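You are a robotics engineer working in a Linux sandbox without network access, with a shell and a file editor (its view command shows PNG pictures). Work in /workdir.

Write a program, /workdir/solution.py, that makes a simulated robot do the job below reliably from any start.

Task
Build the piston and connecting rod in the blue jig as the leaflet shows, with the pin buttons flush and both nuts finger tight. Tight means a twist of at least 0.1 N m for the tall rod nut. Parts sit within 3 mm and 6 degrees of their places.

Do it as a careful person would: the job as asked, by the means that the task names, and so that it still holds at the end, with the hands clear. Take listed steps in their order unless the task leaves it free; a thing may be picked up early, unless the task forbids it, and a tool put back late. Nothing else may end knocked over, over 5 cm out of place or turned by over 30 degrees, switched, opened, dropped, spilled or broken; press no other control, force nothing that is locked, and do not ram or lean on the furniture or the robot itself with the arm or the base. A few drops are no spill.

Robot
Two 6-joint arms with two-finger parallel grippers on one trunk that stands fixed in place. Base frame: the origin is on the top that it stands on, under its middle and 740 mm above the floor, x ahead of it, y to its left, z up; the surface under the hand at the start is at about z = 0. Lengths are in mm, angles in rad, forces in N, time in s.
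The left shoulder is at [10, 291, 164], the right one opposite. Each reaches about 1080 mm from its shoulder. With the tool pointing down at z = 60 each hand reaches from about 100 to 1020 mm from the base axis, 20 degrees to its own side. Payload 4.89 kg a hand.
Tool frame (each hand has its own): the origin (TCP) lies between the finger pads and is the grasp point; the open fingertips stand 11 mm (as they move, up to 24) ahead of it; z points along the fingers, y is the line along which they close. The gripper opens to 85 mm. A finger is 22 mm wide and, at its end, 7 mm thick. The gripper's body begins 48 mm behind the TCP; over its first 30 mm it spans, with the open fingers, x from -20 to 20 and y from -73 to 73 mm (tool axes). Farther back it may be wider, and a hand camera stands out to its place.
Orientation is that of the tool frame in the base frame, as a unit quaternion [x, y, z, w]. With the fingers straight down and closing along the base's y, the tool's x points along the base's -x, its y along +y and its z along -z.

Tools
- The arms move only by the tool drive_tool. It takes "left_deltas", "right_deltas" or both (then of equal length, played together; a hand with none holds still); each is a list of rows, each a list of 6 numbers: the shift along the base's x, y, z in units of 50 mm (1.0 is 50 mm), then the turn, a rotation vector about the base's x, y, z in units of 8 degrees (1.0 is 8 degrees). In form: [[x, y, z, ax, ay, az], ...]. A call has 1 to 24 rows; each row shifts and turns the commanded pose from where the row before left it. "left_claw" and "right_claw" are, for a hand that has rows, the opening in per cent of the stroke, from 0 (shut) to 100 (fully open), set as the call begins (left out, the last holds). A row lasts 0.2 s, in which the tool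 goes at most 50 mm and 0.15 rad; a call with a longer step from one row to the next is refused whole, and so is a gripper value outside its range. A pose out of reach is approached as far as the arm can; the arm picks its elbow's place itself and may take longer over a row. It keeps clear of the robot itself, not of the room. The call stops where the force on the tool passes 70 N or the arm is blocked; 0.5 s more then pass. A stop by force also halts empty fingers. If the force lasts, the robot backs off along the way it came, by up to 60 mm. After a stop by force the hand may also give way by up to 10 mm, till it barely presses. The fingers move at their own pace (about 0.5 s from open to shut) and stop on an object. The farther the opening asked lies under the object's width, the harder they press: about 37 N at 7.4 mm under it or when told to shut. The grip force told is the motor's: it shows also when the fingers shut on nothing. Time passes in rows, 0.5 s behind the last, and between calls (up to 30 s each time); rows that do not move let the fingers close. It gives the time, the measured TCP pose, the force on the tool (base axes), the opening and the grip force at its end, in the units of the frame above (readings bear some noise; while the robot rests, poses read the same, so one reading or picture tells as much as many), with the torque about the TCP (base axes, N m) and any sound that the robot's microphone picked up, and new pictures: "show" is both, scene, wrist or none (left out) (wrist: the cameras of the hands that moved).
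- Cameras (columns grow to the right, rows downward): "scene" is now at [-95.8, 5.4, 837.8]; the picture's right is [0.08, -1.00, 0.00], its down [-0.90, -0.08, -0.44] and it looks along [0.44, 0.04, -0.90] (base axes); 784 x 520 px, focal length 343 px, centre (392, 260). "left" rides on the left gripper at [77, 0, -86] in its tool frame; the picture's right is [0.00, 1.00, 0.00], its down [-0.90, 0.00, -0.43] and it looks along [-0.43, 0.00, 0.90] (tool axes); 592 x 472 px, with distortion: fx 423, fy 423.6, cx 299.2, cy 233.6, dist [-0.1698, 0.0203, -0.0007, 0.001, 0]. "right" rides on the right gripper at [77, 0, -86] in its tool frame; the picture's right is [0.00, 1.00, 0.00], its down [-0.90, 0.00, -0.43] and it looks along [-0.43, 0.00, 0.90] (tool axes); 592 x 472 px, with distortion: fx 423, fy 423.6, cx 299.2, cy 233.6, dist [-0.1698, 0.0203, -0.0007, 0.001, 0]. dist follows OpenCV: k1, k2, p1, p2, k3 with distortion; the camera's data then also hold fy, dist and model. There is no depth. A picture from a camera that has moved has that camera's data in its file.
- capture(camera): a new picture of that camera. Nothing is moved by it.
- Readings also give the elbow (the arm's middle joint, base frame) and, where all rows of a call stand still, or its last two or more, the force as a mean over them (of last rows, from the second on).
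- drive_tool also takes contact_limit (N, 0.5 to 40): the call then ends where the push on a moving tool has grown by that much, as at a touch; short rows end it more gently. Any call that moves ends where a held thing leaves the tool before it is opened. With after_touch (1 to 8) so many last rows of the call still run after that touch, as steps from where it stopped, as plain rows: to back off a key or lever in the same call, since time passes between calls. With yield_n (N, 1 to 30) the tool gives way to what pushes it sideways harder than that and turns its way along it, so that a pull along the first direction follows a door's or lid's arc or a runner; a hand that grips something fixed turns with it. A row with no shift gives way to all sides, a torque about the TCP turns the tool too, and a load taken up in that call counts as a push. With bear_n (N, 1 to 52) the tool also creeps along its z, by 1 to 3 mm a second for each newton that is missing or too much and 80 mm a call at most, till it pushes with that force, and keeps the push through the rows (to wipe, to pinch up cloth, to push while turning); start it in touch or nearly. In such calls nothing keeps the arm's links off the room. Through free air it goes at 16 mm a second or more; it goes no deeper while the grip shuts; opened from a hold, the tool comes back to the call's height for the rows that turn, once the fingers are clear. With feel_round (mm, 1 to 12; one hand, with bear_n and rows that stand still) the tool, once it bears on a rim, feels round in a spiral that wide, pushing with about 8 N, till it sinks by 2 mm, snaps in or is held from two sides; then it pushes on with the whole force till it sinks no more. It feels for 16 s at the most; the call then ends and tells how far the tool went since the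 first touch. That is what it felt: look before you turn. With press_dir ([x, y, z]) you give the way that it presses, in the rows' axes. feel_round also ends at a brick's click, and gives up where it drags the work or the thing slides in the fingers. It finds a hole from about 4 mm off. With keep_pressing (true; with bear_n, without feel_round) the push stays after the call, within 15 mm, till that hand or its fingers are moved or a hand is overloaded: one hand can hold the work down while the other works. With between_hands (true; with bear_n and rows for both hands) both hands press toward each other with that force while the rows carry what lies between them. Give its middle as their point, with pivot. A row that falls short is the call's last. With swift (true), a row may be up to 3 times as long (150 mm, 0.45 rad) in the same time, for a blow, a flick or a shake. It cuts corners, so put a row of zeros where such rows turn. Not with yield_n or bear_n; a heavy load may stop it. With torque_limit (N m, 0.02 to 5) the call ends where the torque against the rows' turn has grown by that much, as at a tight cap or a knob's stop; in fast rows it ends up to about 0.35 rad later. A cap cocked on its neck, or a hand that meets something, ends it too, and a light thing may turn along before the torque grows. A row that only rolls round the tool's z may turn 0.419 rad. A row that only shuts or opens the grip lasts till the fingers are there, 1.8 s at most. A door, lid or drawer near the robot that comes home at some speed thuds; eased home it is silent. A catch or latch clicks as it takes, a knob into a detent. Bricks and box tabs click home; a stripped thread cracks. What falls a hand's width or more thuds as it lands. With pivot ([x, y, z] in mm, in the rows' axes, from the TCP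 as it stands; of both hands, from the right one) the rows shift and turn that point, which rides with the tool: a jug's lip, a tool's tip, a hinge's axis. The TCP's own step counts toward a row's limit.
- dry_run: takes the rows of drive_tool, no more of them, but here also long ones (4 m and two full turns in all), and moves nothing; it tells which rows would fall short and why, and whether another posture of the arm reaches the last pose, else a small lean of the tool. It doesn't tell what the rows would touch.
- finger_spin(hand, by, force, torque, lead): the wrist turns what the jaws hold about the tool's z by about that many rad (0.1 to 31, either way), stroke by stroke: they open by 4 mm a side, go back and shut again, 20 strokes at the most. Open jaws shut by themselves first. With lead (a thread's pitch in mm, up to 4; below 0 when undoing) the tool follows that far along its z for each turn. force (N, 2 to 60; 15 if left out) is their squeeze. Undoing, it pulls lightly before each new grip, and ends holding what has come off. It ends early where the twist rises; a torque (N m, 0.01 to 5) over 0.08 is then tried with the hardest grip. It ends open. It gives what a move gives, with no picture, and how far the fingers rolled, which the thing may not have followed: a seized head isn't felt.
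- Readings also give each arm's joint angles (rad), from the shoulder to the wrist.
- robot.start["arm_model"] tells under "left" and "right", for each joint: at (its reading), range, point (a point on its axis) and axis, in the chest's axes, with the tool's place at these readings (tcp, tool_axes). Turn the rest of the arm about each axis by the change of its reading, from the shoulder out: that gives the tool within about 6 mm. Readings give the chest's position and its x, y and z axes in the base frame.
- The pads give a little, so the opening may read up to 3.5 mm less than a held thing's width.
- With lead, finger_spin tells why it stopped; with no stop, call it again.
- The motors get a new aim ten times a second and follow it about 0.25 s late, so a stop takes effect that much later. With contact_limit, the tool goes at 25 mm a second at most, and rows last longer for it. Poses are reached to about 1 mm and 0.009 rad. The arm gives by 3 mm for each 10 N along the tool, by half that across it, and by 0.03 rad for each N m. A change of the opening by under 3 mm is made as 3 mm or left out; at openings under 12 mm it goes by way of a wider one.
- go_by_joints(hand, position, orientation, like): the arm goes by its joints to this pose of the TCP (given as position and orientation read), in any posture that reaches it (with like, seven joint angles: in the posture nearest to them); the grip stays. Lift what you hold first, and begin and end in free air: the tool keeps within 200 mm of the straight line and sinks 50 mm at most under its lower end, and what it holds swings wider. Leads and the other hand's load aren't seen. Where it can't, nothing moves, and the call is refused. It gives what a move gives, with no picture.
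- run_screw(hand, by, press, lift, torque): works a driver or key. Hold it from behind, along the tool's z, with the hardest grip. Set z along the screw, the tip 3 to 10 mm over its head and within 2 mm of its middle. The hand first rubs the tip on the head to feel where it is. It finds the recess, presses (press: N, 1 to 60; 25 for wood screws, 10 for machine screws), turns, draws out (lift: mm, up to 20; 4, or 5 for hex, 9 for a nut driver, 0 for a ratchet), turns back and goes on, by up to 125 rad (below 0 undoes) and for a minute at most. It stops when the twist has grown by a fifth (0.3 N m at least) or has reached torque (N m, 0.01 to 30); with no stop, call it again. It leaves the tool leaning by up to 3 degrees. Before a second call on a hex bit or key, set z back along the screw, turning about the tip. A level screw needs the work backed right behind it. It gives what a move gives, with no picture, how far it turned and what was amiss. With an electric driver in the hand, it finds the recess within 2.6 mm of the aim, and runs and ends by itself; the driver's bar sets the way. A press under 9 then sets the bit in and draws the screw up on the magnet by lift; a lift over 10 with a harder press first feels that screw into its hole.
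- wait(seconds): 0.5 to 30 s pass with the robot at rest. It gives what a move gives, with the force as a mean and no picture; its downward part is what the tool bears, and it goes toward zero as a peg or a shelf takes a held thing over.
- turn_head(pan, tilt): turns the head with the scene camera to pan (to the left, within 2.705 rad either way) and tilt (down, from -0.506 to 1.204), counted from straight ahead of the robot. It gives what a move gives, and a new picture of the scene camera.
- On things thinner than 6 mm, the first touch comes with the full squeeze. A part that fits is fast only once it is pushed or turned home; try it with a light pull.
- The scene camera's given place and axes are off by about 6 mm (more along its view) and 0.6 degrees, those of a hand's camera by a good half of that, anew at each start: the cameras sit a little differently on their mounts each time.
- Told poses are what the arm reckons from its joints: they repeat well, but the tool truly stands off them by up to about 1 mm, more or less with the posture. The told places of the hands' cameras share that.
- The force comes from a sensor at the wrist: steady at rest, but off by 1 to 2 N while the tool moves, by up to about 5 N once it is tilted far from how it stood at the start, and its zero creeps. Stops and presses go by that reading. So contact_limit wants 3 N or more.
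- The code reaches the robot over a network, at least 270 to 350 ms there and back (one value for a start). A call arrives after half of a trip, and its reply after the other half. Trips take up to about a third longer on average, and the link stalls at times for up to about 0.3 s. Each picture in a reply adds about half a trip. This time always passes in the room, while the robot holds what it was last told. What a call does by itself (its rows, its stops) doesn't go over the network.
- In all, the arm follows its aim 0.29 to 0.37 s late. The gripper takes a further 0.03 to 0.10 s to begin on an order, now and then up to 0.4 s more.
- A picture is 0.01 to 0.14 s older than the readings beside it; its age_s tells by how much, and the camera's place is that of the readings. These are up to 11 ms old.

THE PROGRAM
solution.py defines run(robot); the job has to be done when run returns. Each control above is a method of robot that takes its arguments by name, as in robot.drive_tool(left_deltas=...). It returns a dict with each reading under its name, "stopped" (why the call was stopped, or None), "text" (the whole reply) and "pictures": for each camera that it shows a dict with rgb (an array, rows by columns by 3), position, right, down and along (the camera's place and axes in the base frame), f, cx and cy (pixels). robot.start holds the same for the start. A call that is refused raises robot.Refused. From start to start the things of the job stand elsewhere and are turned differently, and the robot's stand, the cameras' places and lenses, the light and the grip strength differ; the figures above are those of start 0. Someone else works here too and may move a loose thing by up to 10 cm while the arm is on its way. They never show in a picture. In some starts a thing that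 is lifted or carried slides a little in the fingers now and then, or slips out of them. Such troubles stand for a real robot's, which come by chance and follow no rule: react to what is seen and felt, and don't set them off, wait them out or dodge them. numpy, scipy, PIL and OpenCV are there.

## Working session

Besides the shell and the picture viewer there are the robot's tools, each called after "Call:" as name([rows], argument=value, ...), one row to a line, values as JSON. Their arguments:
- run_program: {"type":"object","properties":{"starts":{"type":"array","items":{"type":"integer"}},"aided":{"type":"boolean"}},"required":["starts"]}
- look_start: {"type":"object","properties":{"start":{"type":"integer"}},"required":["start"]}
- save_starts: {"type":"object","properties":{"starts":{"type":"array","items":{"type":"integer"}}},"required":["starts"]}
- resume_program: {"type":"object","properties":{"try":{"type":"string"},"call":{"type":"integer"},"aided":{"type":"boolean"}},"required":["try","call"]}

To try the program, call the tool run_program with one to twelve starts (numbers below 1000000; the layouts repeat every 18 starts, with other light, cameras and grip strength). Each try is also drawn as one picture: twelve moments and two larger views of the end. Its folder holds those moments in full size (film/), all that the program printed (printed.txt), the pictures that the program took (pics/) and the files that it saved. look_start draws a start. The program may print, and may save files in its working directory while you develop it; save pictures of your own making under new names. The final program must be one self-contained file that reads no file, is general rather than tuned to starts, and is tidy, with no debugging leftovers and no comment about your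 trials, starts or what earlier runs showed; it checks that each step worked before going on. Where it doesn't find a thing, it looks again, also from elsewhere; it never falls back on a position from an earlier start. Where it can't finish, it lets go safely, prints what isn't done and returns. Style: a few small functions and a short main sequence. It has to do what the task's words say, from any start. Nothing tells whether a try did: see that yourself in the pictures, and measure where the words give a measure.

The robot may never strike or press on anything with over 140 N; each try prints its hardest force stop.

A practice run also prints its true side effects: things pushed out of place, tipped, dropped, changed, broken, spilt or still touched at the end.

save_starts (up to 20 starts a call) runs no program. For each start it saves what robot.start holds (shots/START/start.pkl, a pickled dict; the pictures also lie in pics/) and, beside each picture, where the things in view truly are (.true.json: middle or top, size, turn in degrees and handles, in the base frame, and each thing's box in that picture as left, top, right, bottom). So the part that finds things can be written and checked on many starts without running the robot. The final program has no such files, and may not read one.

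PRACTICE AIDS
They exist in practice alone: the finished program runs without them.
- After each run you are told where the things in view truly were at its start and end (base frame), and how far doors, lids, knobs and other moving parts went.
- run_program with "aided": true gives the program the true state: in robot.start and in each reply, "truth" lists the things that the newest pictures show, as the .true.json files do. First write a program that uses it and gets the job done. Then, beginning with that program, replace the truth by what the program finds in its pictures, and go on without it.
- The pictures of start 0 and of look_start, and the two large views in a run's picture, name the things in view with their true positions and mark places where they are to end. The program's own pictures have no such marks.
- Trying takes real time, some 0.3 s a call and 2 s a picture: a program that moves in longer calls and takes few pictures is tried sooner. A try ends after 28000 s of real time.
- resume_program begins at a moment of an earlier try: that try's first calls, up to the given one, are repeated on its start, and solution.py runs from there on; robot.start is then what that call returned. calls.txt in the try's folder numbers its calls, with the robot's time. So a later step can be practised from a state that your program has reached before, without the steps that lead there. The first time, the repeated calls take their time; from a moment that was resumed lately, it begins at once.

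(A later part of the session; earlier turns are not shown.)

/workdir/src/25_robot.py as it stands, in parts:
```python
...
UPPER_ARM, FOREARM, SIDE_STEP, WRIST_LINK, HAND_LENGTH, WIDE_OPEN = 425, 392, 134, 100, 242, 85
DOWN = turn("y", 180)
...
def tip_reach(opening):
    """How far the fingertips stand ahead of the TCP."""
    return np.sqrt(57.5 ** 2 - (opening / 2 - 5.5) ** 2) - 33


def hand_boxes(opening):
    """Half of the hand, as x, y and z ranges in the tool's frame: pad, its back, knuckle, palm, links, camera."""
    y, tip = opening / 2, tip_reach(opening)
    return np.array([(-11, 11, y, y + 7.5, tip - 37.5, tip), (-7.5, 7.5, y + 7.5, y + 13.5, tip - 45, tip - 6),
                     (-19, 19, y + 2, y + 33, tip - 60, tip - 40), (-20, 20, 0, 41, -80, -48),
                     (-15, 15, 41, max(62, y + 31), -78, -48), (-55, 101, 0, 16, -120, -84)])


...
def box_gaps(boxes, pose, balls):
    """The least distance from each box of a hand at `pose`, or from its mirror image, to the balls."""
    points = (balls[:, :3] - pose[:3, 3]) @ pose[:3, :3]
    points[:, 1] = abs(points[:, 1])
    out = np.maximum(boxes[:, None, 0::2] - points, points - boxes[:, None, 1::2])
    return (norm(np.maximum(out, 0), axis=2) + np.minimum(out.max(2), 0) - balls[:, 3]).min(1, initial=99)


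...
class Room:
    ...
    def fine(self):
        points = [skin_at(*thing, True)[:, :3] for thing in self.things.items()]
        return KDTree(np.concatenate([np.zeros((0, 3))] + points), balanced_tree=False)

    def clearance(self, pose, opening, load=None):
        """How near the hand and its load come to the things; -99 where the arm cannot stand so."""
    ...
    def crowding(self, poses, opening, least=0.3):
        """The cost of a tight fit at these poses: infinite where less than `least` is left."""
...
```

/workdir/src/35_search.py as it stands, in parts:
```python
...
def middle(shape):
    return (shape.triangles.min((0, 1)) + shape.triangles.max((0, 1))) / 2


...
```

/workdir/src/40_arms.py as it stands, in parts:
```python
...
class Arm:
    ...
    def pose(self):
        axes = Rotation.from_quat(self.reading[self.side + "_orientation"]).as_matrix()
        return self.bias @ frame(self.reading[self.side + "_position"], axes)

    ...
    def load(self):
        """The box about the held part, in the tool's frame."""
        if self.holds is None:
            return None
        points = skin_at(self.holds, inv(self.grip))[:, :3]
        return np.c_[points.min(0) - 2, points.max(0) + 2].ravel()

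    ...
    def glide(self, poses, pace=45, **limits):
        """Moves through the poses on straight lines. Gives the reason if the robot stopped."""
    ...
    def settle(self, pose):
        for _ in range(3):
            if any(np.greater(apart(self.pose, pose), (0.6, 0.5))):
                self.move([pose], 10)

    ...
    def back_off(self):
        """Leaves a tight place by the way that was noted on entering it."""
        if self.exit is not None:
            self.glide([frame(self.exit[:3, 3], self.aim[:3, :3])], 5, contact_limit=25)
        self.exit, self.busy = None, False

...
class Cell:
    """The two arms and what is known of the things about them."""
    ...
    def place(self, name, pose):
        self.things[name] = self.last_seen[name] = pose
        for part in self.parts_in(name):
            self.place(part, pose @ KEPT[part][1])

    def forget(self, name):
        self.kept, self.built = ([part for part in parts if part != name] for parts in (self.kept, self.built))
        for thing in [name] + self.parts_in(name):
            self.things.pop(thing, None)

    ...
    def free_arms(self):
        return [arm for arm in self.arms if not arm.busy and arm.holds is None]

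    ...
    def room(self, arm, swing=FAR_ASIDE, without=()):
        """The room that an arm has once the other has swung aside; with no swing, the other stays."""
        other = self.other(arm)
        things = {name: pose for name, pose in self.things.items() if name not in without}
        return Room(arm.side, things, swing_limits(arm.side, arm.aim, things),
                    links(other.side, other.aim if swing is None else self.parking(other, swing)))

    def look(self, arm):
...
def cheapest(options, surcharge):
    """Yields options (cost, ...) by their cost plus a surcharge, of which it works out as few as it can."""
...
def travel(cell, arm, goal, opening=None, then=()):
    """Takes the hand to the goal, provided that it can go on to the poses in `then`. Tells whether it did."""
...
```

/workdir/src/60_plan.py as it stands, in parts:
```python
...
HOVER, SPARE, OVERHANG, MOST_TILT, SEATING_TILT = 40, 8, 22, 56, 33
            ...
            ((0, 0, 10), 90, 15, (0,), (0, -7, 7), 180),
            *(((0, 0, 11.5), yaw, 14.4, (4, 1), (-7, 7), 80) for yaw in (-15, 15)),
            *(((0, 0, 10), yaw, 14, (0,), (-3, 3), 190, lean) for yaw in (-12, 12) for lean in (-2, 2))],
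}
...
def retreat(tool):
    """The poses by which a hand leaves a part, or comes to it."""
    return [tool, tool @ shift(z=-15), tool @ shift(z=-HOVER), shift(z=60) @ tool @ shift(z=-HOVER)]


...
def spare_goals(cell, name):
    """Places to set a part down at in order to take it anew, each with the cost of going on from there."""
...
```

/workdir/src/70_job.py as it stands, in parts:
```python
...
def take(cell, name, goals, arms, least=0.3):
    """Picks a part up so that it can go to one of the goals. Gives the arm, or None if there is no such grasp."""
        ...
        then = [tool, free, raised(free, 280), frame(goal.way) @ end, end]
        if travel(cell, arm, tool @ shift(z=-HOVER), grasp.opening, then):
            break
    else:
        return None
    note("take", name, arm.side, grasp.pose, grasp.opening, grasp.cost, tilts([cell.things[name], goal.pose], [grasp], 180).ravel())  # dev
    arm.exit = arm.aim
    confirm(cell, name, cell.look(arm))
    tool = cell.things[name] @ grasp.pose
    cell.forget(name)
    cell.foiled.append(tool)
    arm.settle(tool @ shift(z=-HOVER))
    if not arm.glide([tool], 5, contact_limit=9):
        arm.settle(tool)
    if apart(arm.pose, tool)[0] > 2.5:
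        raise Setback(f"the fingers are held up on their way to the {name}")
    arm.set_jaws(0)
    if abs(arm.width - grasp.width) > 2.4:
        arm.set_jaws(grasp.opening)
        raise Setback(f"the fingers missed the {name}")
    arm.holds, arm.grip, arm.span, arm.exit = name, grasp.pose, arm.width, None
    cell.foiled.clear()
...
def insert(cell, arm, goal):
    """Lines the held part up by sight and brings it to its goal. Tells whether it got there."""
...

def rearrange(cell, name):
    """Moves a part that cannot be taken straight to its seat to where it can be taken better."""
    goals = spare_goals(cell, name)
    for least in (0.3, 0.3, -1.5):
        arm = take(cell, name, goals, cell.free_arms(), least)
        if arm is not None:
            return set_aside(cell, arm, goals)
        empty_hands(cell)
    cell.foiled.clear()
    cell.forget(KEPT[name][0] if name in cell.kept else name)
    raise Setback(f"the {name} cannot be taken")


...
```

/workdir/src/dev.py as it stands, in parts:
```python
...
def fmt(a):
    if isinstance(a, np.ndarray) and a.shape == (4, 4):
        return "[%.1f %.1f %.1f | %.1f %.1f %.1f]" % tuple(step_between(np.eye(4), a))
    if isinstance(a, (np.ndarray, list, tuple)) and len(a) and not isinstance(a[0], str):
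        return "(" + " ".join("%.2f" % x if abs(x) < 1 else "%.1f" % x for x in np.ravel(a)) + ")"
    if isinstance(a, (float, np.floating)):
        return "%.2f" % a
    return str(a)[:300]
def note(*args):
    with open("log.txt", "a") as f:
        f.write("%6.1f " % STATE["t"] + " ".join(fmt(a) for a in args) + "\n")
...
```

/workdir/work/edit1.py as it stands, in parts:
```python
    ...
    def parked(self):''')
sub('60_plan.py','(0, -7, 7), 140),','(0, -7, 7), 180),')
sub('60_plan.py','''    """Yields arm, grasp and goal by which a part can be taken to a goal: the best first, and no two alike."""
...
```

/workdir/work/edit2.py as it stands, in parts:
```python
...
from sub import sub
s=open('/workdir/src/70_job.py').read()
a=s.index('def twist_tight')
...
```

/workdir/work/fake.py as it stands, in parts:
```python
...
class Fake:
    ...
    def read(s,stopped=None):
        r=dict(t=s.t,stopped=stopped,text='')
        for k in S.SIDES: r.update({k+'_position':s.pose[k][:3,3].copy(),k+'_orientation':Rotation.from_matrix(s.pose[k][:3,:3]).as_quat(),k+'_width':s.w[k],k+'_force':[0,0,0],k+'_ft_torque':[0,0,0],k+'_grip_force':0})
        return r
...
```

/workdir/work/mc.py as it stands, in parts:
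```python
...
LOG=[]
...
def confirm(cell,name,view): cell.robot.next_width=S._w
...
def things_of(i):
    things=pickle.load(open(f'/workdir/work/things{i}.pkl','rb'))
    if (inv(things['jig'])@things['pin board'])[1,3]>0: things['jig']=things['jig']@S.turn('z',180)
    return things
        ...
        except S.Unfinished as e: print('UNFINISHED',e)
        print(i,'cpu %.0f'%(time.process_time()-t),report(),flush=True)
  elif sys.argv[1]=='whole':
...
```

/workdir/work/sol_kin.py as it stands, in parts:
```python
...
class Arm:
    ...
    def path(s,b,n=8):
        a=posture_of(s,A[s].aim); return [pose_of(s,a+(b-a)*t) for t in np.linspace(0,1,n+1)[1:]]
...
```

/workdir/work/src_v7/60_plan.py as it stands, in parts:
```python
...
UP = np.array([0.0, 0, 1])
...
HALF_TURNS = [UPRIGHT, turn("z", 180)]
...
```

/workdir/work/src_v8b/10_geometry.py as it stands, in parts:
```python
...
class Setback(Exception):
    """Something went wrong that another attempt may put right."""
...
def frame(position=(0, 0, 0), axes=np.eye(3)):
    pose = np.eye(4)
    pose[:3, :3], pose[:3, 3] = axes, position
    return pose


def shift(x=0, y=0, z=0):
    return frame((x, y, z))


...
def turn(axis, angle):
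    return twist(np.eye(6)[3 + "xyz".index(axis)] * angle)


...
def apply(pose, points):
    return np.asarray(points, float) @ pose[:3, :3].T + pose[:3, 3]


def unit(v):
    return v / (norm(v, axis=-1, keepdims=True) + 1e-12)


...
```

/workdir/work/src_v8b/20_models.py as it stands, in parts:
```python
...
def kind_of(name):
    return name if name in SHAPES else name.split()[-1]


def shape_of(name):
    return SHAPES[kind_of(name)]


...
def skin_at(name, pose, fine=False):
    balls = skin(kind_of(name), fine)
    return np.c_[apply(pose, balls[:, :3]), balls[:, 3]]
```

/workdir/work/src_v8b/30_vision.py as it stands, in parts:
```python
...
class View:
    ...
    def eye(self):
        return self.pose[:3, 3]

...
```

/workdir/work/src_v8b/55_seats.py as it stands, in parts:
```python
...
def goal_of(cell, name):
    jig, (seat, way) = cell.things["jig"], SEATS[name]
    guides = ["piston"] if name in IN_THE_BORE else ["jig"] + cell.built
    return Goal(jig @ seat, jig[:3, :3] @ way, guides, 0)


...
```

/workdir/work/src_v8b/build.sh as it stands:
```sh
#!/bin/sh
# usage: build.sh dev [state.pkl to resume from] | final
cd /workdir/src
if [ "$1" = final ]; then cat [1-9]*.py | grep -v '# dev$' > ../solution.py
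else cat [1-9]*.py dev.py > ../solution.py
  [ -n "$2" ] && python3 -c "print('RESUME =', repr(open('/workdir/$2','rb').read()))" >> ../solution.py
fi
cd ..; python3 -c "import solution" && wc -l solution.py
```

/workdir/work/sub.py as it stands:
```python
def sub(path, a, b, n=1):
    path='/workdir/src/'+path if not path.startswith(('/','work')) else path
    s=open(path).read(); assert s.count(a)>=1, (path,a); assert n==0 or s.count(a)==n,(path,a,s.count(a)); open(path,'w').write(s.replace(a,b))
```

```bash
cd /workdir && awk '$1>=1260 && $1<=1275 || $1>=1334 && $1<=1352 || $1>=1413 && $1<=1422|| $1>=1484 && $1<=1497' runs/032_start79/moves.txt | cut -c1-210; grep -a "jig" runs/032_start79/log.txt | head -8 | cut -c1-160; grep -a "calib" runs/032_start79/log.txt | cut -c1-200; cat work/dv.py | head -40
```

```text
1261.6 right n3 [272.1 -102.4 200.4 | -110.5 110.5 29.3] miss (-0.39 -0.26 0.43 0.00 -0.08 -0.02) F (-0.50 0.30 -0.20) w 40.3   BORE pis -0.4 pin -0.4 but -19.4 but 17.6
1263.0 right n1 [272.3 -102.5 200.8 | -110.5 110.5 29.4] miss (0.01 -0.23 0.62 0.08 0.04 0.01) F (-0.50 0.20 -0.20) w 28.3   BORE pis -0.4 pin -0.4 but -19.4 but 17.6
1266.0 right n10 [343.8 -77.3 73.0 | -147.5 68.6 39.9] miss (0.92 0.06 0.06 0.11 0.26 0.27) F (-0.80 0.60 -0.40) w 28.3   BORE pis -0.4 pin -0.4 but -19.4 but 17.6
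1267.7 right n1 [341.2 -75.8 73.0 | -147.1 69.4 39.4] miss (0.51 0.26 -0.00 -0.05 -0.00 0.20) F (-0.90 0.80 -0.50) w 28.3   BORE pis -0.4 pin -0.4 but -19.4
1270.7 right n9 [329.3 -62.6 42.1 | -146.8 69.9 39.4] miss (1.3 -2.0 3.7 -0.00 0.04 -0.22) F (-1.0 0.10 -1.1) w 28.3 {'contact_limit': 9} stopped in row 9 (right hand): the force on the tool changed BORE pis -0
1273.2 right n8 [344.2 -76.9 74.4 | -146.8 69.9 39.4] miss (0.86 0.43 1.4 0.00 0.00 0.00) F (-1.1 0.70 -0.90) w 28.3 {'contact_limit': 25}  BORE pis -0.4 pin -0.4 but -19.4
1334.7 right n16 [348.0 -70.9 70.5 | -156.5 52.7 42.3] miss (0.18 -0.22 0.67 0.11 0.17 0.03) F (-1.1 0.70 -0.70) w 28.8   BORE pis -0.4 pin -0.4 but -19.4 but 17.6
1336.5 right n1 [346.8 -68.9 70.6 | -158.0 49.9 42.2] miss (-0.22 -0.34 0.70 0.08 -0.12 -0.26) F (-1.2 0.50 -0.50) w 28.8   BORE pis -0.4 pin -0.4 but -19.4
1337.7 right n1 [347.6 -68.7 69.5 | -158.0 49.9 42.2] miss (0.58 -0.14 -0.40 0.08 -0.12 -0.26) F (-1.2 0.80 -0.50) w 28.8   BORE pis -0.4 pin -0.4 but -19.4
1338.9 right n1 [347.4 -68.6 69.6 | -158.3 49.3 42.4] miss (0.38 -0.04 -0.30 0.01 -0.01 0.26) F (-1.1 1.0 -0.60) w 28.8   BORE pis -0.4 pin -0.4 but -19.4
1341.5 right n8 [331.5 -57.2 37.7 | -158.2 49.4 42.4] miss (0.90 -0.07 2.4 0.09 -0.03 0.12) F (2.4 -0.40 6.4) w 29.1 {'contact_limit': 9}  BORE pis -0.4 pin -0.4 but -19.4
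1342.7 right n1 [331.5 -57.2 37.6 | -158.1 49.4 42.3] miss (0.90 -0.07 2.3 0.19 -0.07 0.09) F (2.2 -0.40 5.4) w 29.1   BORE pis -0.4 pin -0.4 but -19.4
1344.0 right n1 [331.3 -57.2 37.4 | -158.2 49.7 42.0] miss (0.70 -0.07 2.1 -0.04 -0.23 -0.11) F (2.6 1.5 7.7) w 29.1   BORE pis -0.4 pin -0.4 but -19.4
1345.2 right n1 [331.5 -57.1 36.9 | -157.9 50.1 42.7] miss (0.90 0.03 1.6 0.06 0.27 -0.35) F (2.4 1.0 10.0) w 29.7   BORE pis -0.4 pin -0.4 but -19.4
1347.3 right n1 [331.9 -56.6 37.1 | -157.9 50.3 42.6] miss (0.85 0.51 1.0 -0.03 0.04 -0.29) F (2.6 1.1 10.0) w 27.2   BORE pis -0.4 pin -0.4 but -19.4
1349.6 right n1 [331.7 -56.9 37.0 | -157.6 50.6 42.5] miss (0.22 -0.04 0.41 0.04 0.03 -0.42) F (-1.3 1.1 -0.90) w 29.7   BORE pis -0.4 pin -0.4 but -19.4
1413.6 right n16 [348.4 -68.9 70.4 | -158.4 49.3 42.4] miss (-0.22 0.43 0.20 -0.10 0.02 0.14) F (-0.80 0.90 -0.80) w 29.7   BORE pis -0.4 pin -0.4 but -19.4 but 17.6
1415.3 right n1 [347.4 -69.2 70.4 | -158.4 49.3 42.2] miss (0.27 -0.58 0.17 -0.03 -0.14 -0.21) F (-0.50 0.80 -0.60) w 29.7   BORE pis -0.4 pin -0.4 but -19.4
1416.6 right n1 [347.3 -68.0 70.5 | -158.4 49.3 42.2] miss (0.17 0.62 0.27 -0.03 -0.14 -0.21) F (-0.80 0.80 -0.80) w 29.7   BORE pis -0.4 pin -0.4 but -19.4
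1417.7 right n1 [347.6 -69.0 69.6 | -158.8 48.6 42.3] miss (0.47 -0.38 -0.63 -0.14 -0.14 0.30) F (-1.0 0.80 -0.50) w 29.7   BORE pis -0.4 pin -0.4 but -19.4
1420.5 right n8 [333.1 -59.4 41.1 | -158.4 48.9 42.6] miss (2.5 -2.1 5.5 0.09 0.05 0.02) F (-1.4 0.10 1.1) w 29.7 {'contact_limit': 9} stopped in row 8 (right hand): the force on the tool changed BORE pis -0.4 
1484.2 right n16 [347.8 -70.3 69.8 | -156.9 52.6 42.3] miss (-0.02 0.16 -0.25 -0.18 0.24 -0.16) F (-1.2 0.90 -0.50) w 29.1   BORE pis -0.4 pin -0.4 but -19.4 but 17.6
1486.0 right n1 [346.9 -69.2 70.0 | -158.0 50.6 42.2] miss (0.02 -0.26 -0.12 -0.23 0.01 -0.22) F (-1.2 0.70 -0.90) w 29.1   BORE pis -0.4 pin -0.4 but -19.4
1488.7 right n8 [331.3 -56.7 36.7 | -157.8 50.1 42.5] miss (0.75 0.69 1.2 0.13 0.13 0.06) F (-0.50 0.60 2.7) w 29.7 {'contact_limit': 9}  BORE pis -0.4 pin -0.4 but -19.4
1489.9 right n1 [331.3 -56.7 36.7 | -157.8 50.1 42.5] miss (0.75 0.69 1.2 0.13 0.13 0.06) F (-1.1 0.10 3.1) w 29.7   BORE pis -0.4 pin -0.4 but -19.4
1491.1 right n1 [331.2 -56.7 36.7 | -157.9 50.1 42.3] miss (0.65 0.69 1.2 0.09 -0.00 0.08) F (1.2 0.60 2.4) w 29.7   BORE pis -0.4 pin -0.4 but -19.4
1492.3 right n1 [331.2 -56.7 36.7 | -157.8 50.1 42.4] miss (0.65 0.69 1.2 0.10 0.03 0.05) F (0.80 0.80 5.2) w 29.7   BORE pis -0.4 pin -0.4 but -19.4
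1493.7 right n1 [331.7 -56.7 37.0 | -157.5 50.6 42.5] miss (0.82 0.34 0.91 0.11 0.14 -0.34) F (2.1 0.50 5.6) w 27.2   BORE pis -0.4 pin -0.4 but -19.4
1495.9 right n1 [331.6 -56.7 36.9 | -157.5 50.7 42.5] miss (0.31 0.17 0.36 0.03 0.08 -0.28) F (-1.1 0.30 -1.0) w 28.8   BORE pis -0.4 pin -0.4 but -19.4
  20.0 jig [272.0 -17.8 0.0 | -0.0 -0.0 -179.8] 0.61
 150.0 sighted jig [0.4 -0.2 0.0 | -0.0 0.0 -0.2] 0.63
 166.3 sighted jig [0.4 0.2 0.3 | 0.0 0.0 -0.0] 0.62
 188.4 sighted jig [-0.2 -0.1 -0.1 | 0.0 0.0 0.0] 0.69
 217.5 sighted jig [-0.1 0.4 -0.1 | 0.0 0.0 0.0] 0.70
 912.5 sighted jig [0.3 0.2 0.0 | -0.0 0.0 -0.0] 0.65
 926.4 sighted jig [0.4 0.4 0.2 | 0.0 0.0 -0.0] 0.68
 950.0 sighted jig [0.4 0.2 -0.0 | 0.0 0.0 -0.1] 0.66
"""dv.py run n[,n..] [-s scale] [-r radius] : overlays of saved views; crops round the TCP"""
import sys,glob,pickle,re,numpy as np,cv2
sys.path.insert(0,'/workdir'); sys.path.insert(0,'/workdir/work')
import solution as S
from data import overlay,sheet
from PIL import Image
def get(run,n):
    d=pickle.load(open(f'/workdir/runs/{run}/views/{n:03d}.pkl','rb'))
    pics=sorted(p for p in glob.glob(f'/workdir/runs/{run}/pics/*.png') if not p.split('/')[-1].startswith('000'))
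    v=S.View.__new__(S.View); v.__dict__.update(d['meta']); v.field=None
    v.raw=np.asarray(Image.open(pics[n-1]).convert('RGB')); v.image=cv2.GaussianBlur(v.raw.astype(np.float32),(0,0),0.7)
    other='left' if d['side']=='right' else 'right'
    bars=[S.MAST]+S.links(d['side'],d['poses'][d['side']])[:3]+S.links(other,d['poses'][other])
    v.blind=sum((S.bar(*l) for l in bars),S.finger_shape(v.opening).at(v.tool)).triangles
    return v,d
def solid(d,without=()): return sum((S.shape_of(n).at(p) for n,p in d['things'].items() if n not in without),S.Shape())
if __name__=='__main__':
    a=sys.argv; opt=lambda k,x: float(a[a.index(k)+1]) if k in a else x
    ims=[]
    for n in map(int,a[2].split(',')):
        v,d=get(a[1],n); sol=solid(d)
        if d['holds']: sol=sol+S.shape_of(d['holds']).at(v.tool@np.linalg.inv(d['grip']))
        r=opt('-r',0)
        im=overlay(v,[] if '-n' in a else [sol],None,opt('-s',1),(S.apply(v.tool,(opt('-x',0),0,opt('-z',25))),r) if r else None)
        ims.append(im[::-1,::-1])
    sheet(ims,int(opt('-c',3)))
```

```bash
cd /workdir && for r in 032_start84 032_start87 026_start48 026_start51 027_start55; do echo "== $r"; grep -a -E "take .*nut|SETBACK|DROPPED|UNFIN|===== .*nut" runs/$r/log.txt | cut -c1-150 | tail -22; done
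```

```text
== 032_start84
 397.6 SETBACK the second button could not be brought to its seat
 706.7 DROPPED cap [320.5 -201.0 290.1 | -30.1 176.9 0.4]
 706.7 SETBACK dropped on purpose
 771.5 SETBACK the cap could not be brought to its seat
 837.4 ===== first nut cpu 132.86 MB 115 824 04:13
 849.8 take first nut left [-3.5 -6.1 32.0 | -90.0 155.9 0.0] 27 17.50 (0.00 0.00)
1064.1 SETBACK the second button is not in its place
1161.6 SETBACK the second button could not be brought to its seat
1272.4 ===== second nut cpu 169.30 MB 119 824 04:25
1316.6 take second nut right [0.0 21.8 11.7 | 80.2 -80.2 61.5] 29 54 (23.0 1.00)
1346.2 SETBACK the second nut could not be brought to its seat
1401.7 take second nut right [0.0 19.7 19.4 | 80.2 -80.2 61.5] 29 54 (15.2 53.0)
1432.1 SETBACK the second nut could not be brought to its seat
1466.9 take second nut left [7.0 -0.0 28.5 | -0.0 -180.0 -0.0] 27 7.00 (0.87 0.00)
== 032_start87
 156.0 SETBACK the piston is not where it was
 407.6 SETBACK the first button is not in its place
 465.1 SETBACK the first button could not be brought to its seat
 629.7 DROPPED lower shell [325.5 -129.5 259.8 | 9.9 -179.7 -0.0]
 629.7 SETBACK dropped on purpose
 699.2 SETBACK the lower shell could not be brought to its seat
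 920.4 ===== first nut cpu 167.27 MB 114 284 04:15
 938.3 take first nut right [9.4 11.5 29.7 | 61.3 -139.4 19.0] 28 193 (30.1 30.1)
1157.9 ===== second nut cpu 181.76 MB 119 284 04:22
1201.5 take second nut left [0.0 21.8 23.1 | 80.2 80.2 -61.5] 29 147 (17.4 53.0)
1211.7 SETBACK the fingers missed the second nut
1276.7 take second nut left [0.0 21.8 23.1 | 80.2 80.2 -61.5] 29 147 (17.4 53.0)
1282.9 SETBACK the fingers missed the second nut
1347.3 take second nut left [0.0 21.8 23.1 | 80.2 80.2 -61.5] 29 147 (17.4 53.0)
1359.4 SETBACK the fingers missed the second nut
1423.6 take second nut left [0.0 18.9 22.3 | 80.2 80.2 -61.5] 29 57 (17.4 53.0)
1459.9 SETBACK the second nut could not be brought to its seat
1517.8 take second nut left [7.4 -21.7 19.2 | -65.8 -88.0 -48.0] 28 193 (18.7 54.3)
1540.3 SETBACK the second nut could not be brought to its seat
1574.3 take second nut left [7.0 -0.0 32.0 | -180.0 0.0 0.0] 27 17.50 (0.00 0.00)
== 026_start48
 384.0 SETBACK the first button is not in its place
 804.4 UNFINISHED the first button is not in its place
== 026_start51
 602.5 ===== first nut cpu 108.11 MB 110 286 00:14
 634.8 take first nut right [8.5 8.5 29.5 | 159.8 66.2 -21.0] 28.40 87 (15.0 15.0)
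 769.7 ===== second nut cpu 132.15 MB 115 286 00:21
 784.4 take second nut right [0.0 24.5 10.0 | 69.3 69.3 -69.3] 29 69 (8.3 8.0)
 797.5 SETBACK the right arm did not get there (stopped in row 4 (right hand): the held thing left the tool; the commanded pose is now the measured )
 845.6 take second nut right [0.0 24.5 10.0 | 69.3 69.3 -69.3] 29 69 (6.0 8.0)
 856.4 SETBACK the fingers missed the second nut
 897.9 take second nut right [0.0 24.5 10.0 | 69.3 69.3 -69.3] 29 69 (8.6 8.0)
 936.2 take second nut right [0.0 19.8 26.3 | 100.8 100.8 -41.8] 29 73.50 (53.1 45.0)
 976.7 take second nut right [7.0 -0.0 32.0 | -0.0 -180.0 -0.0] 27 17.50 (0.50 0.00)
== 027_start55
 341.5 SETBACK the first button cannot be taken
 446.2 SETBACK the left arm did not get there (stopped in row 13 (left hand): the held thing left the tool; the commanded pose is now the measured )
 842.3 UNFINISHED the first button was not found
```

```bash
cd /workdir && cat > work/t_nut4.py <<'E'
import sys; sys.argv=['x','none']+sys.argv[1:]
exec(open('/workdir/work/mc.py').read().split("if __name__")[0])
name='first nut'
cell=S.Cell(Fake()); things=things_of(7)
for n,p in things.items(): cell.place(n,p)
print(S.fmt(things['jig']))
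for n in S.SEATS:
    if n==name: break
    cell.forget(n); cell.place(n,S.goal_of(cell,n).pose@S.shift(y={'pin':21,'button':6}.get(S.kind_of(n),0))); cell.built.append(n)
part=cell.things['jig']@S.shift(-46.3,30.2,10)@S.turn('z',53); cell.place(name,part)
print((inv(things['jig'])@things[name]).round(1))
arm=cell.arms[1]; cleared=cell.room(arm,without=[name])
res=[]
for yaw,swing,depth,offset,spare,flip in S.product(np.arange(30,62,7.5),np.arange(15,46,7.5),(-1,1,3),(7,8.5,10),(5,7,14),(0,180)):
    line=S.frame(S.apply(part,(0,0,11.5)),cell.things['jig'][:3,:3])@S.turn('z',yaw-90)@S.DOWN
    best=None
    for sg in (1,-1):
        tool=line@S.turn('y',sg*swing)@S.shift(sg*0,0,0)
        out=S.apply(inv(cell.things['jig']),S.apply(tool,(0,0,-50)))
        if out[1]>30.2: break
    sx=1 if tool[2,0]<0 else -1
    tool=tool@S.shift(sx*offset,0,depth-S.tip_reach(14))@S.turn('z',flip)
    c=[cleared.clearance(p,15+spare) for p in S.retreat(tool)]+[cleared.clearance(tool,w) for w in (13,17)]
    res.append((min(c),yaw,swing,depth,offset,spare,flip,c))
for off in (7,8.5,10):
  for d in (-1,1,3):
    for r in sorted([r for r in res if r[4]==off and r[3]==d],key=lambda r:-r[0])[:3]: print('%.1f'%r[0],r[1:7],S.fmt(r[7]))
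E
export OMP_NUM_THREADS=1 OPENBLAS_NUM_THREADS=1; timeout 500 python3 work/t_nut4.py; python3 - <<'E'
import json
for t in json.load(open('/workdir/shots/7/pics/000_scene.true.json')):
    if 'nut' in t['name'] or 'jig' in t['name']: print(t)
E
```

```text
[271.5 -19.3 0.0 | -0.0 0.0 179.9]
[[ -0.5   0.9  -0.  -46. ]
 [ -0.9  -0.5   0.   28.3]
 [ -0.    0.    1.   10. ]
 [  0.    0.    0.    1. ]]
1.7 (np.float64(52.5), np.float64(22.5), -1, 7, 5, 0) (1.9 4.4 12.8 13.4 1.7 1.8)
1.7 (np.float64(52.5), np.float64(22.5), -1, 7, 7, 0) (2.0 4.5 12.9 13.4 1.7 1.8)
1.7 (np.float64(52.5), np.float64(22.5), -1, 7, 14, 0) (2.5 4.6 13.2 13.5 1.7 1.8)
0.1 (np.float64(45.0), np.float64(22.5), 1, 7, 5, 0) (0.63 6.7 13.5 14.7 0.05 0.05)
0.1 (np.float64(45.0), np.float64(22.5), 1, 7, 7, 0) (0.63 6.7 13.6 14.7 0.05 0.05)
0.1 (np.float64(45.0), np.float64(22.5), 1, 7, 14, 0) (2.4 8.0 13.9 14.8 0.05 0.05)
-0.1 (np.float64(45.0), np.float64(22.5), 3, 7, 5, 0) (0.10 5.8 12.7 13.8 -0.14 0.01)
-0.1 (np.float64(45.0), np.float64(22.5), 3, 7, 7, 0) (0.10 5.8 12.7 13.8 -0.14 0.01)
-0.1 (np.float64(45.0), np.float64(22.5), 3, 7, 14, 0) (2.3 6.6 12.9 14.2 -0.14 0.01)
1.2 (np.float64(60.0), np.float64(22.5), -1, 8.5, 5, 0) (1.3 4.2 12.3 12.8 1.3 1.2)
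1.2 (np.float64(60.0), np.float64(22.5), -1, 8.5, 7, 0) (1.4 4.2 12.3 12.8 1.3 1.2)
1.2 (np.float64(60.0), np.float64(22.5), -1, 8.5, 14, 0) (1.8 4.2 12.6 12.9 1.3 1.2)
-0.4 (np.float64(45.0), np.float64(22.5), 1, 8.5, 5, 0) (-0.09 8.0 14.9 16.1 -0.40 -0.19)
-0.4 (np.float64(45.0), np.float64(22.5), 1, 8.5, 7, 0) (-0.00 8.0 14.9 16.2 -0.40 -0.19)
-0.4 (np.float64(45.0), np.float64(22.5), 1, 8.5, 14, 0) (1.7 8.0 15.2 16.3 -0.40 -0.19)
-0.5 (np.float64(37.5), np.float64(22.5), 3, 8.5, 5, 0) (-0.01 5.5 15.7 16.6 -0.46 -0.01)
-0.5 (np.float64(37.5), np.float64(22.5), 3, 8.5, 7, 0) (-0.01 5.6 15.7 16.6 -0.46 -0.01)
-0.5 (np.float64(37.5), np.float64(22.5), 3, 8.5, 14, 0) (1.5 6.2 16.0 17.0 -0.46 -0.01)
0.8 (np.float64(30.0), np.float64(22.5), -1, 10, 5, 0) (1.00 8.0 20.2 21.4 0.82 0.93)
0.8 (np.float64(30.0), np.float64(22.5), -1, 10, 7, 0) (1.1 8.0 20.2 21.4 0.82 0.93)
0.8 (np.float64(30.0), np.float64(22.5), -1, 10, 14, 0) (2.3 8.0 20.7 21.7 0.82 0.93)
0.2 (np.float64(30.0), np.float64(22.5), 1, 10, 5, 0) (0.22 6.1 19.3 20.4 0.22 0.22)
0.2 (np.float64(30.0), np.float64(22.5), 1, 10, 7, 0) (0.22 6.2 19.3 20.5 0.22 0.22)
0.2 (np.float64(30.0), np.float64(22.5), 1, 10, 14, 0) (1.6 6.6 19.8 21.0 0.22 0.22)
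-0.0 (np.float64(30.0), np.float64(22.5), 3, 10, 5, 0) (-0.01 5.2 18.5 19.3 -0.01 -0.01)
-0.0 (np.float64(30.0), np.float64(22.5), 3, 10, 7, 0) (-0.01 5.3 18.6 19.3 -0.01 -0.01)
-0.0 (np.float64(30.0), np.float64(22.5), 3, 10, 14, 0) (0.93 5.9 19.0 19.9 -0.01 -0.01)Traceback (most recent call last):
  File "<stdin>", line 3, in <module>
TypeError: string indices must be integers, not 'str'
```

```bash
cd /workdir && export OMP_NUM_THREADS=1 OPENBLAS_NUM_THREADS=1; python3 work/dv.py 032_start79 88,92,91 -c 3 -r 45 -s 3 -z 50
```

```text
(no output)
```

View /workdir/work/m.png

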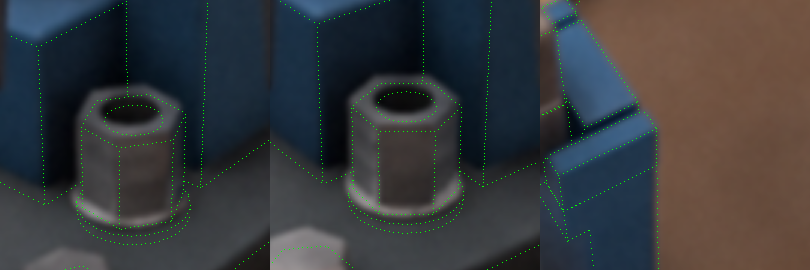

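```bash
cd /workdir && cp -r src work/src_v9 && cat >> src/60_plan.py <<'E'


# ---------------------------------------------------------------- sliding out of a nook

# A hook is a tool's pose and opening, how much lower it feels for a touch, and the shift by which it then draws a part.
Hook = namedtuple("Hook", "pose opening sink slide")


def hooks(room, name, part):
    """Yields ways to draw a part along with one fingertip, behind it or in a standing nut's hole, each with a cost."""
    def finger(point, offset, opening, side=1):
        return [point @ DOWN @ shift(offset, side * opening / 2, -tip_reach(opening)) @ flip for flip in HALF_TURNS]

    points, centre = skin_at(name, part, True)[:, :3], apply(part, middle(shape_of(name)))
    floor, top = points[:, 2].min(), points[:, 2].max()
    for angle, length in product(range(0, 360, 15), (14, 40)):
        way = turn("z", angle)[:3, 0]
        gaps = [room.fine.query(points[points[:, 2] > floor + 3] + far * way)[0].min() for far in np.linspace(0, length, 9)]
        if min(gaps) < min(gaps[0], 1.5) - 0.3:
            continue
        above = (frame(centre + length * way) @ turn("z", yaw) @ DOWN @ shift(z=-20) for yaw in range(0, 360, 30))
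        cost = sum(np.clip(10 - room.clearance(pose, 30), 0, 30) for pose in above)
        behind = frame((*(centre - way * (3 + ((centre - points) @ way).max()))[:2], floor + 2.5)) @ turn("z", angle - 90)
        for tilt, offset, opening in product((0, -15, 15), (0, -6, 6), (50, WIDE_OPEN)):
            for pose in finger(behind @ shift(z=abs(tilt) / 4) @ turn("y", tilt), offset, opening):
                yield cost + abs(tilt) + abs(offset), Hook(pose, opening, 0, length * way)
        if kind_of(name) == "nut" and abs(part[2, 2]) > 0.9 and length < 20:
            for yaw, tilt, side in product(range(0, 360, 15), (40, 54), (-1, 1)):
                corner = frame((*centre[:2], top + 2)) @ turn("z", yaw) @ turn("x", -20 * side) @ turn("y", tilt)
                yield from ((cost + tilt, Hook(pose, 14, 7, length * way)) for pose in finger(corner, 10, 14, side))
E
python3 - <<'E'
import sys; sys.path.insert(0,'work')
from sub import sub
sub('70_job.py','''def rearrange(cell, name):
    """Moves a part that cannot be taken straight to its seat to where it can be taken better."""
    goals = spare_goals(cell, name)
    for least in (0.3, 0.3, -1.5):
        arm = take(cell, name, goals, cell.free_arms(), least)
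''','''def slide_out(cell, name):
    """Draws a loose part out of a nook with one fingertip. Tells whether there was a way to."""
    def tightness(arm, hook):
        cost, way = rooms[arm][0].crowding(retreat(hook.pose), hook.opening), line(hook.pose, frame(hook.slide) @ hook.pose, 10)
        return cost + rooms[arm][1].crowding(way + retreat(way[-1]), hook.opening) if cost < np.inf else cost

    was, centre = cell.things[name], middle(shape_of(name))
    rooms = {arm: (cell.room(arm), cell.room(arm, without=[name])) for arm in cell.free_arms()}
    options = ((cost + cell.chance.uniform(0, 15), arm, hook) for arm in rooms for cost, hook in hooks(rooms[arm][1], name, was))
    for _, arm, hook in islice(cheapest(options, tightness), 30):
        if travel(cell, arm, hook.pose @ shift(z=-HOVER), hook.opening, [hook.pose, frame(hook.slide) @ hook.pose]):
            break
    else:
        return False
    note("slide out", name, arm.side, hook.pose, hook.opening, hook.sink, hook.slide, _)  # dev
    arm.exit = arm.aim
    confirm(cell, name, cell.look(arm))
    tool = frame(apply(cell.things[name] - was, centre)) @ hook.pose
    cell.place(name, frame(hook.slide) @ was)
    cell.forget(name)
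    arm.settle(tool @ shift(z=-HOVER))
    if not arm.glide([tool], 5, contact_limit=7):
        arm.settle(tool)
        arm.glide([shift(z=-hook.sink) @ tool], 1, contact_limit=4)
        arm.glide([frame(hook.slide) @ arm.aim], 3, contact_limit=12)
        arm.glide([frame(4 * UP - 2 * unit(hook.slide)) @ arm.aim])
    arm.exit = arm.aim @ shift(z=-HOVER)
    arm.back_off()
    cell.foiled.clear()
    return True


def rearrange(cell, name):
    """Moves a part that cannot be taken straight to its seat to where it can be taken better."""
    goals = spare_goals(cell, name)
    for least in (0.3, 0.3, -1.5):
        if least < 0 and name not in cell.kept and slide_out(cell, name):
            return
        arm = take(cell, name, goals, cell.free_arms(), least)
''')
sub('70_job.py','''    tool = cell.things[name] @ grasp.pose
    cell.forget(name)
    cell.foiled.append(tool)
''','''    tool = cell.things[name] @ grasp.pose
    cell.foiled.append(tool)
    if name not in cell.kept and cell.room(arm, None, [name]).clearance(tool, grasp.width) < least - 1.3:
        raise Setback(f"the {name} lies too tightly for this grasp")
    cell.forget(name)
''')
sub('60_plan.py','''            *(((0, 0, 11.5), yaw, 14.4, (4, 1), (-7, 7), 80) for yaw in (-15, 15)),
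            *(((0, 0, 10), yaw, 14, (0,), (-3, 3), 190, lean) for yaw in (-12, 12) for lean in (-2, 2))],''','''            *(((0, 0, 11.5), yaw, 14.4, (4, 1), (-7, 7), 80) for yaw in (-15, 15))],''')
E
src/build.sh dev
cat > work/t_hook.py <<'E'
import sys; sys.argv=['x','none']+sys.argv[1:]
exec(open('/workdir/work/mc.py').read().split("if __name__")[0])
i=int(sys.argv[2]); name=sys.argv[3].replace('_',' ')
cell=S.Cell(Fake()); things=things_of(i)
for n,p in things.items(): cell.place(n,p)
for n in S.SEATS:
    if n==name: break
    cell.forget(n); cell.place(n,S.goal_of(cell,n).pose@S.shift(y={'pin':21,'button':6}.get(S.kind_of(n),0))); cell.built.append(n)
S._w=0
for k in range(3):
    cell.place(name,things[name]); t=time.process_time(); LOG.clear()
    print(S.slide_out(cell,name),'cpu %.0f'%(time.process_time()-t))
    for l in LOG:
        if l[0]=='slide out':
            print([S.fmt(a) for a in l],'z',l[3][:3,2].round(2),'x',l[3][:3,0].round(2),'y',l[3][:3,1].round(2))
            arm=[a for a in cell.arms if a.side==l[2]][0]
            print([round(cell.room(arm).clearance(p,l[4]),1) for p in S.retreat(l[3])+[S.shift(z=-3.5*(l[5]>0))@l[3],S.frame(l[6])@l[3]]])
            pts=S.apply(l[3],[(x,y*sg,S.tip_reach(l[4])) for sg in (1,-1) for y in (l[4]/2,l[4]/2+7.5) for x in (-11,11)]); print((pts-S.apply(things[name],S.middle(S.shape_of(name)))).round(1).tolist())
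E
export OMP_NUM_THREADS=1 OPENBLAS_NUM_THREADS=1; (timeout 500 python3 work/t_hook.py 7 first_nut > work/a.txt 2>&1 &); timeout 500 python3 work/t_hook.py 1 second_nut; sleep 30; cat work/a.txt
```

```text
2274 solution.py
False cpu 7
False cpu 9
False cpu 8
True cpu 7
['slide out', 'first nut', 'left', '[322.4 -67.0 46.1 | -22.0 -126.3 -38.6]', '14', '7', '(9.9 -9.9 0.00)', '389.73'] z [-0.6   0.58 -0.55] x [-0.65  0.05  0.76] y [0.47 0.81 0.34]
[np.float64(2.8), np.float64(7.8), np.float64(25.0), np.float64(25.5), np.float64(0.7), np.float64(7.1)]
[[0.6, -0.1, 8.9], [-13.6, 1.1, 25.7], [4.2, 6.0, 11.5], [-10.1, 7.2, 28.2], [-5.9, -11.4, 4.2], [-20.2, -10.3, 20.9], [-9.5, -17.6, 1.6], [-23.7, -16.4, 18.3]]
True cpu 7
['slide out', 'first nut', 'left', '[322.4 -67.0 46.1 | -134.4 23.4 60.6]', '14', '7', '(9.9 -9.9 0.00)', '389.77'] z [-0.6   0.58 -0.55] x [ 0.65 -0.05 -0.76] y [-0.47 -0.81 -0.34]
[np.float64(2.8), np.float64(7.8), np.float64(18.1), np.float64(25.5), np.float64(0.7), np.float64(7.1)]
[[-20.2, -10.3, 20.9], [-5.9, -11.4, 4.2], [-23.7, -16.4, 18.3], [-9.5, -17.6, 1.6], [-13.6, 1.1, 25.7], [0.6, -0.1, 8.9], [-10.1, 7.2, 28.2], [4.2, 6.0, 11.5]]
True cpu 8
['slide out', 'first nut', 'left', '[316.8 -64.9 48.6 | -27.9 -139.5 -37.5]', '14', '7', '(9.9 -9.9 0.00)', '391.84'] z [-0.43  0.55 -0.72] x [-0.77  0.19  0.6 ] y [0.47 0.81 0.34]
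[np.float64(0.6), np.float64(4.5), np.float64(19.4), np.float64(19.6), np.float64(-1.7), np.float64(6.5)]
[[0.8, -0.2, 9.1], [-16.2, 4.0, 22.4], [4.3, 5.9, 11.7], [-12.7, 10.1, 24.9], [-5.8, -11.6, 4.3], [-22.8, -7.3, 17.6], [-9.3, -17.7, 1.7], [-26.3, -13.5, 15.0]]
```

```bash
cd /workdir && cat > work/t_hook2.py <<'E'
import sys; sys.argv=['x','none']+sys.argv[1:]
exec(open('/workdir/work/mc.py').read().split("if __name__")[0])
i=int(sys.argv[2]); name=sys.argv[3].replace('_',' ')
cell=S.Cell(Fake()); things=things_of(i)
for n,p in things.items(): cell.place(n,p)
for n in S.SEATS:
    if n==name: break
    cell.forget(n); cell.place(n,S.goal_of(cell,n).pose@S.shift(y={'pin':21,'button':6}.get(S.kind_of(n),0))); cell.built.append(n)
res=[]
for arm in cell.arms:
  full,room=cell.room(arm),cell.room(arm,without=[name])
  for c,h in S.hooks(room,name,things[name]):
    cl=[full.clearance(p,h.opening) for p in S.retreat(h.pose)]+[room.clearance(p,h.opening) for p in S.retreat(S.frame(h.slide)@h.pose)]
    res.append((min(cl),c,arm.side,h,cl))
print(sorted({tuple(r[3].slide.round()[:2].tolist())+(round(r[1]/30)*30,) for r in res}))
for r in sorted(res,key=lambda r:-r[0])[:12]:
    h=r[3]; worst={}
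    for n,p in list(cell.things.items())+[('stand',np.eye(4))]:
        pts=S.skin_at(n,p,True)[:,:3]; gaps=S.box_gaps(S.hand_boxes(h.opening),h.pose,np.c_[pts,np.zeros(len(pts))])
        if gaps.min()<4: worst[n]=(int(gaps.argmin()),round(float(gaps.min()),1))
    print('%.1f %.0f'%r[:2],r[2],S.fmt(h.pose),h.opening,h.slide.round(),'x',h.pose[:3,0].round(2),S.fmt(r[4]),worst)
E
export OMP_NUM_THREADS=1 OPENBLAS_NUM_THREADS=1; timeout 500 python3 work/t_hook2.py 1 second_nut
```

```text
[(-39.0, -10.0, 360), (-39.0, -10.0, 390), (-35.0, -20.0, 360), (-35.0, -20.0, 390), (-35.0, 20.0, 360), (-35.0, 20.0, 390), (-28.0, -28.0, 360), (-28.0, -28.0, 390), (-28.0, 28.0, 360), (-28.0, 28.0, 390), (-20.0, -35.0, 360), (-20.0, -35.0, 390), (-20.0, 35.0, 360), (-20.0, 35.0, 390), (-14.0, -4.0, 360), (-14.0, -4.0, 390), (-14.0, 0.0, 360), (-14.0, 0.0, 390), (-14.0, 4.0, 360), (-14.0, 4.0, 390), (-12.0, -7.0, 360), (-12.0, -7.0, 390), (-12.0, 7.0, 360), (-12.0, 7.0, 390), (-10.0, -39.0, 300), (-10.0, -39.0, 330), (-10.0, -10.0, 360), (-10.0, -10.0, 390), (-10.0, 10.0, 360), (-10.0, 10.0, 390), (-10.0, 39.0, 360), (-7.0, -12.0, 360), (-7.0, -12.0, 390), (-7.0, 12.0, 360), (-7.0, 12.0, 390), (-4.0, -14.0, 360), (-4.0, 14.0, 360), (-4.0, 14.0, 390), (-0.0, -40.0, 300), (-0.0, -40.0, 330), (-0.0, -14.0, 330), (-0.0, -14.0, 360), (0.0, 14.0, 360), (0.0, 14.0, 390), (0.0, 40.0, 330), (0.0, 40.0, 360), (4.0, -14.0, 330), (4.0, -14.0, 360), (4.0, 14.0, 330), (4.0, 14.0, 360)]
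-10.7 342 left [108.7 16.3 13.5 | 178.5 -23.5 0.0] 85 [ 4. 14.  0.] x [ 0.97 -0.26  0.  ] (-10.1 -10.7 -10.4 3.8 -9.4 1.5 1.5 7.0) {'jig': (5, 1.5), 'second nut': (0, 3.2), 'rod': (5, -2.8), 'lower shell': (5, -3.9), 'gauge': (5, 0.8), 'stand': (5, -7.9)}
-10.7 343 right [108.7 16.3 13.5 | 178.5 -23.5 0.0] 85 [ 4. 14.  0.] x [ 0.97 -0.26  0.  ] (-10.1 -10.7 -10.4 3.8 -9.4 1.5 1.5 7.0) {'jig': (5, 1.5), 'second nut': (0, 3.2), 'rod': (5, -2.8), 'lower shell': (5, -3.9), 'gauge': (5, 0.8), 'stand': (5, -7.9)}
-12.0 336 left [102.9 17.8 13.5 | 178.5 -23.5 0.0] 85 [ 4. 14.  0.] x [ 0.97 -0.26  0.  ] (-12.0 -9.7 -9.9 4.7 -9.4 1.4 -2.5 4.6) {'jig': (5, 2.1), 'second nut': (0, 3.0), 'rod': (5, -2.8), 'lower shell': (5, -3.9), 'gauge': (5, 0.8), 'stand': (5, -7.9)}
-12.0 337 right [102.9 17.8 13.5 | 178.5 -23.5 0.0] 85 [ 4. 14.  0.] x [ 0.97 -0.26  0.  ] (-12.0 -9.7 -9.9 4.7 -9.4 1.4 -2.5 4.6) {'jig': (5, 2.1), 'second nut': (0, 3.0), 'rod': (5, -2.8), 'lower shell': (5, -3.9), 'gauge': (5, 0.8), 'stand': (5, -7.9)}
-13.2 361 left [100.9 1.0 23.6 | 180.0 0.0 0.0] 50 [ 0. 14.  0.] x [1. 0. 0.] (-13.2 -6.8 1.0 6.1 -4.3 1.1 4.6 6.2) {'jig': (5, -2.9), 'second nut': (0, 3.0), 'rod': (5, 4.0), 'lower shell': (5, 1.4), 'gauge': (5, 1.0), 'stand': (5, -0.4)}
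-13.2 343 left [100.9 1.0 23.6 | 180.0 0.0 0.0] 50 [ 0. 40.  0.] x [1. 0. 0.] (-13.2 -6.8 1.0 6.1 -1.4 4.6 4.6 6.2) {'jig': (5, -2.9), 'second nut': (0, 3.0), 'rod': (5, 4.0), 'lower shell': (5, 1.4), 'gauge': (5, 1.0), 'stand': (5, -0.4)}
-13.2 361 right [100.9 1.0 23.6 | 180.0 0.0 0.0] 50 [ 0. 14.  0.] x [1. 0. 0.] (-13.2 -6.8 1.0 6.1 -4.3 1.1 4.6 6.2) {'jig': (5, -2.9), 'second nut': (0, 3.0), 'rod': (5, 4.0), 'lower shell': (5, 1.4), 'gauge': (5, 1.0), 'stand': (5, -0.4)}
-13.2 348 right [100.9 1.0 23.6 | 180.0 0.0 0.0] 50 [ 0. 40.  0.] x [1. 0. 0.] (-13.2 -6.8 1.0 6.1 -1.4 4.6 4.6 6.2) {'jig': (5, -2.9), 'second nut': (0, 3.0), 'rod': (5, 4.0), 'lower shell': (5, 1.4), 'gauge': (5, 1.0), 'stand': (5, -0.4)}
-13.3 348 left [94.9 -43.2 13.5 | -180.0 0.0 0.0] 85 [ -0. -14.   0.] x [ 1. -0. -0.] (-13.3 -13.1 -12.2 4.5 -10.2 -10.2 -4.7 5.3) {'jig': (5, -8.0), 'second nut': (0, 3.0), 'rod': (5, -7.3), 'lower shell': (5, -3.1), 'gauge': (5, 0.8), 'stand': (5, 0.2)}
-13.3 307 left [94.9 -43.2 13.5 | -180.0 0.0 0.0] 85 [ -0. -40.   0.] x [ 1. -0. -0.] (-13.3 -13.1 -12.2 4.5 2.5 4.4 1.9 5.8) {'jig': (5, -8.0), 'second nut': (0, 3.0), 'rod': (5, -7.3), 'lower shell': (5, -3.1), 'gauge': (5, 0.8), 'stand': (5, 0.2)}
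-13.3 343 right [94.9 -43.2 13.5 | -180.0 0.0 0.0] 85 [ -0. -14.   0.] x [ 1. -0. -0.] (-13.3 -13.1 -12.2 4.5 -10.2 -10.2 -4.7 5.3) {'jig': (5, -8.0), 'second nut': (0, 3.0), 'rod': (5, -7.3), 'lower shell': (5, -3.1), 'gauge': (5, 0.8), 'stand': (5, 0.2)}
-13.3 311 right [94.9 -43.2 13.5 | -180.0 0.0 0.0] 85 [ -0. -40.   0.] x [ 1. -0. -0.] (-13.3 -13.1 -12.2 4.5 2.5 4.4 1.9 5.8) {'jig': (5, -8.0), 'second nut': (0, 3.0), 'rod': (5, -7.3), 'lower shell': (5, -3.1), 'gauge': (5, 0.8), 'stand': (5, 0.2)}
```

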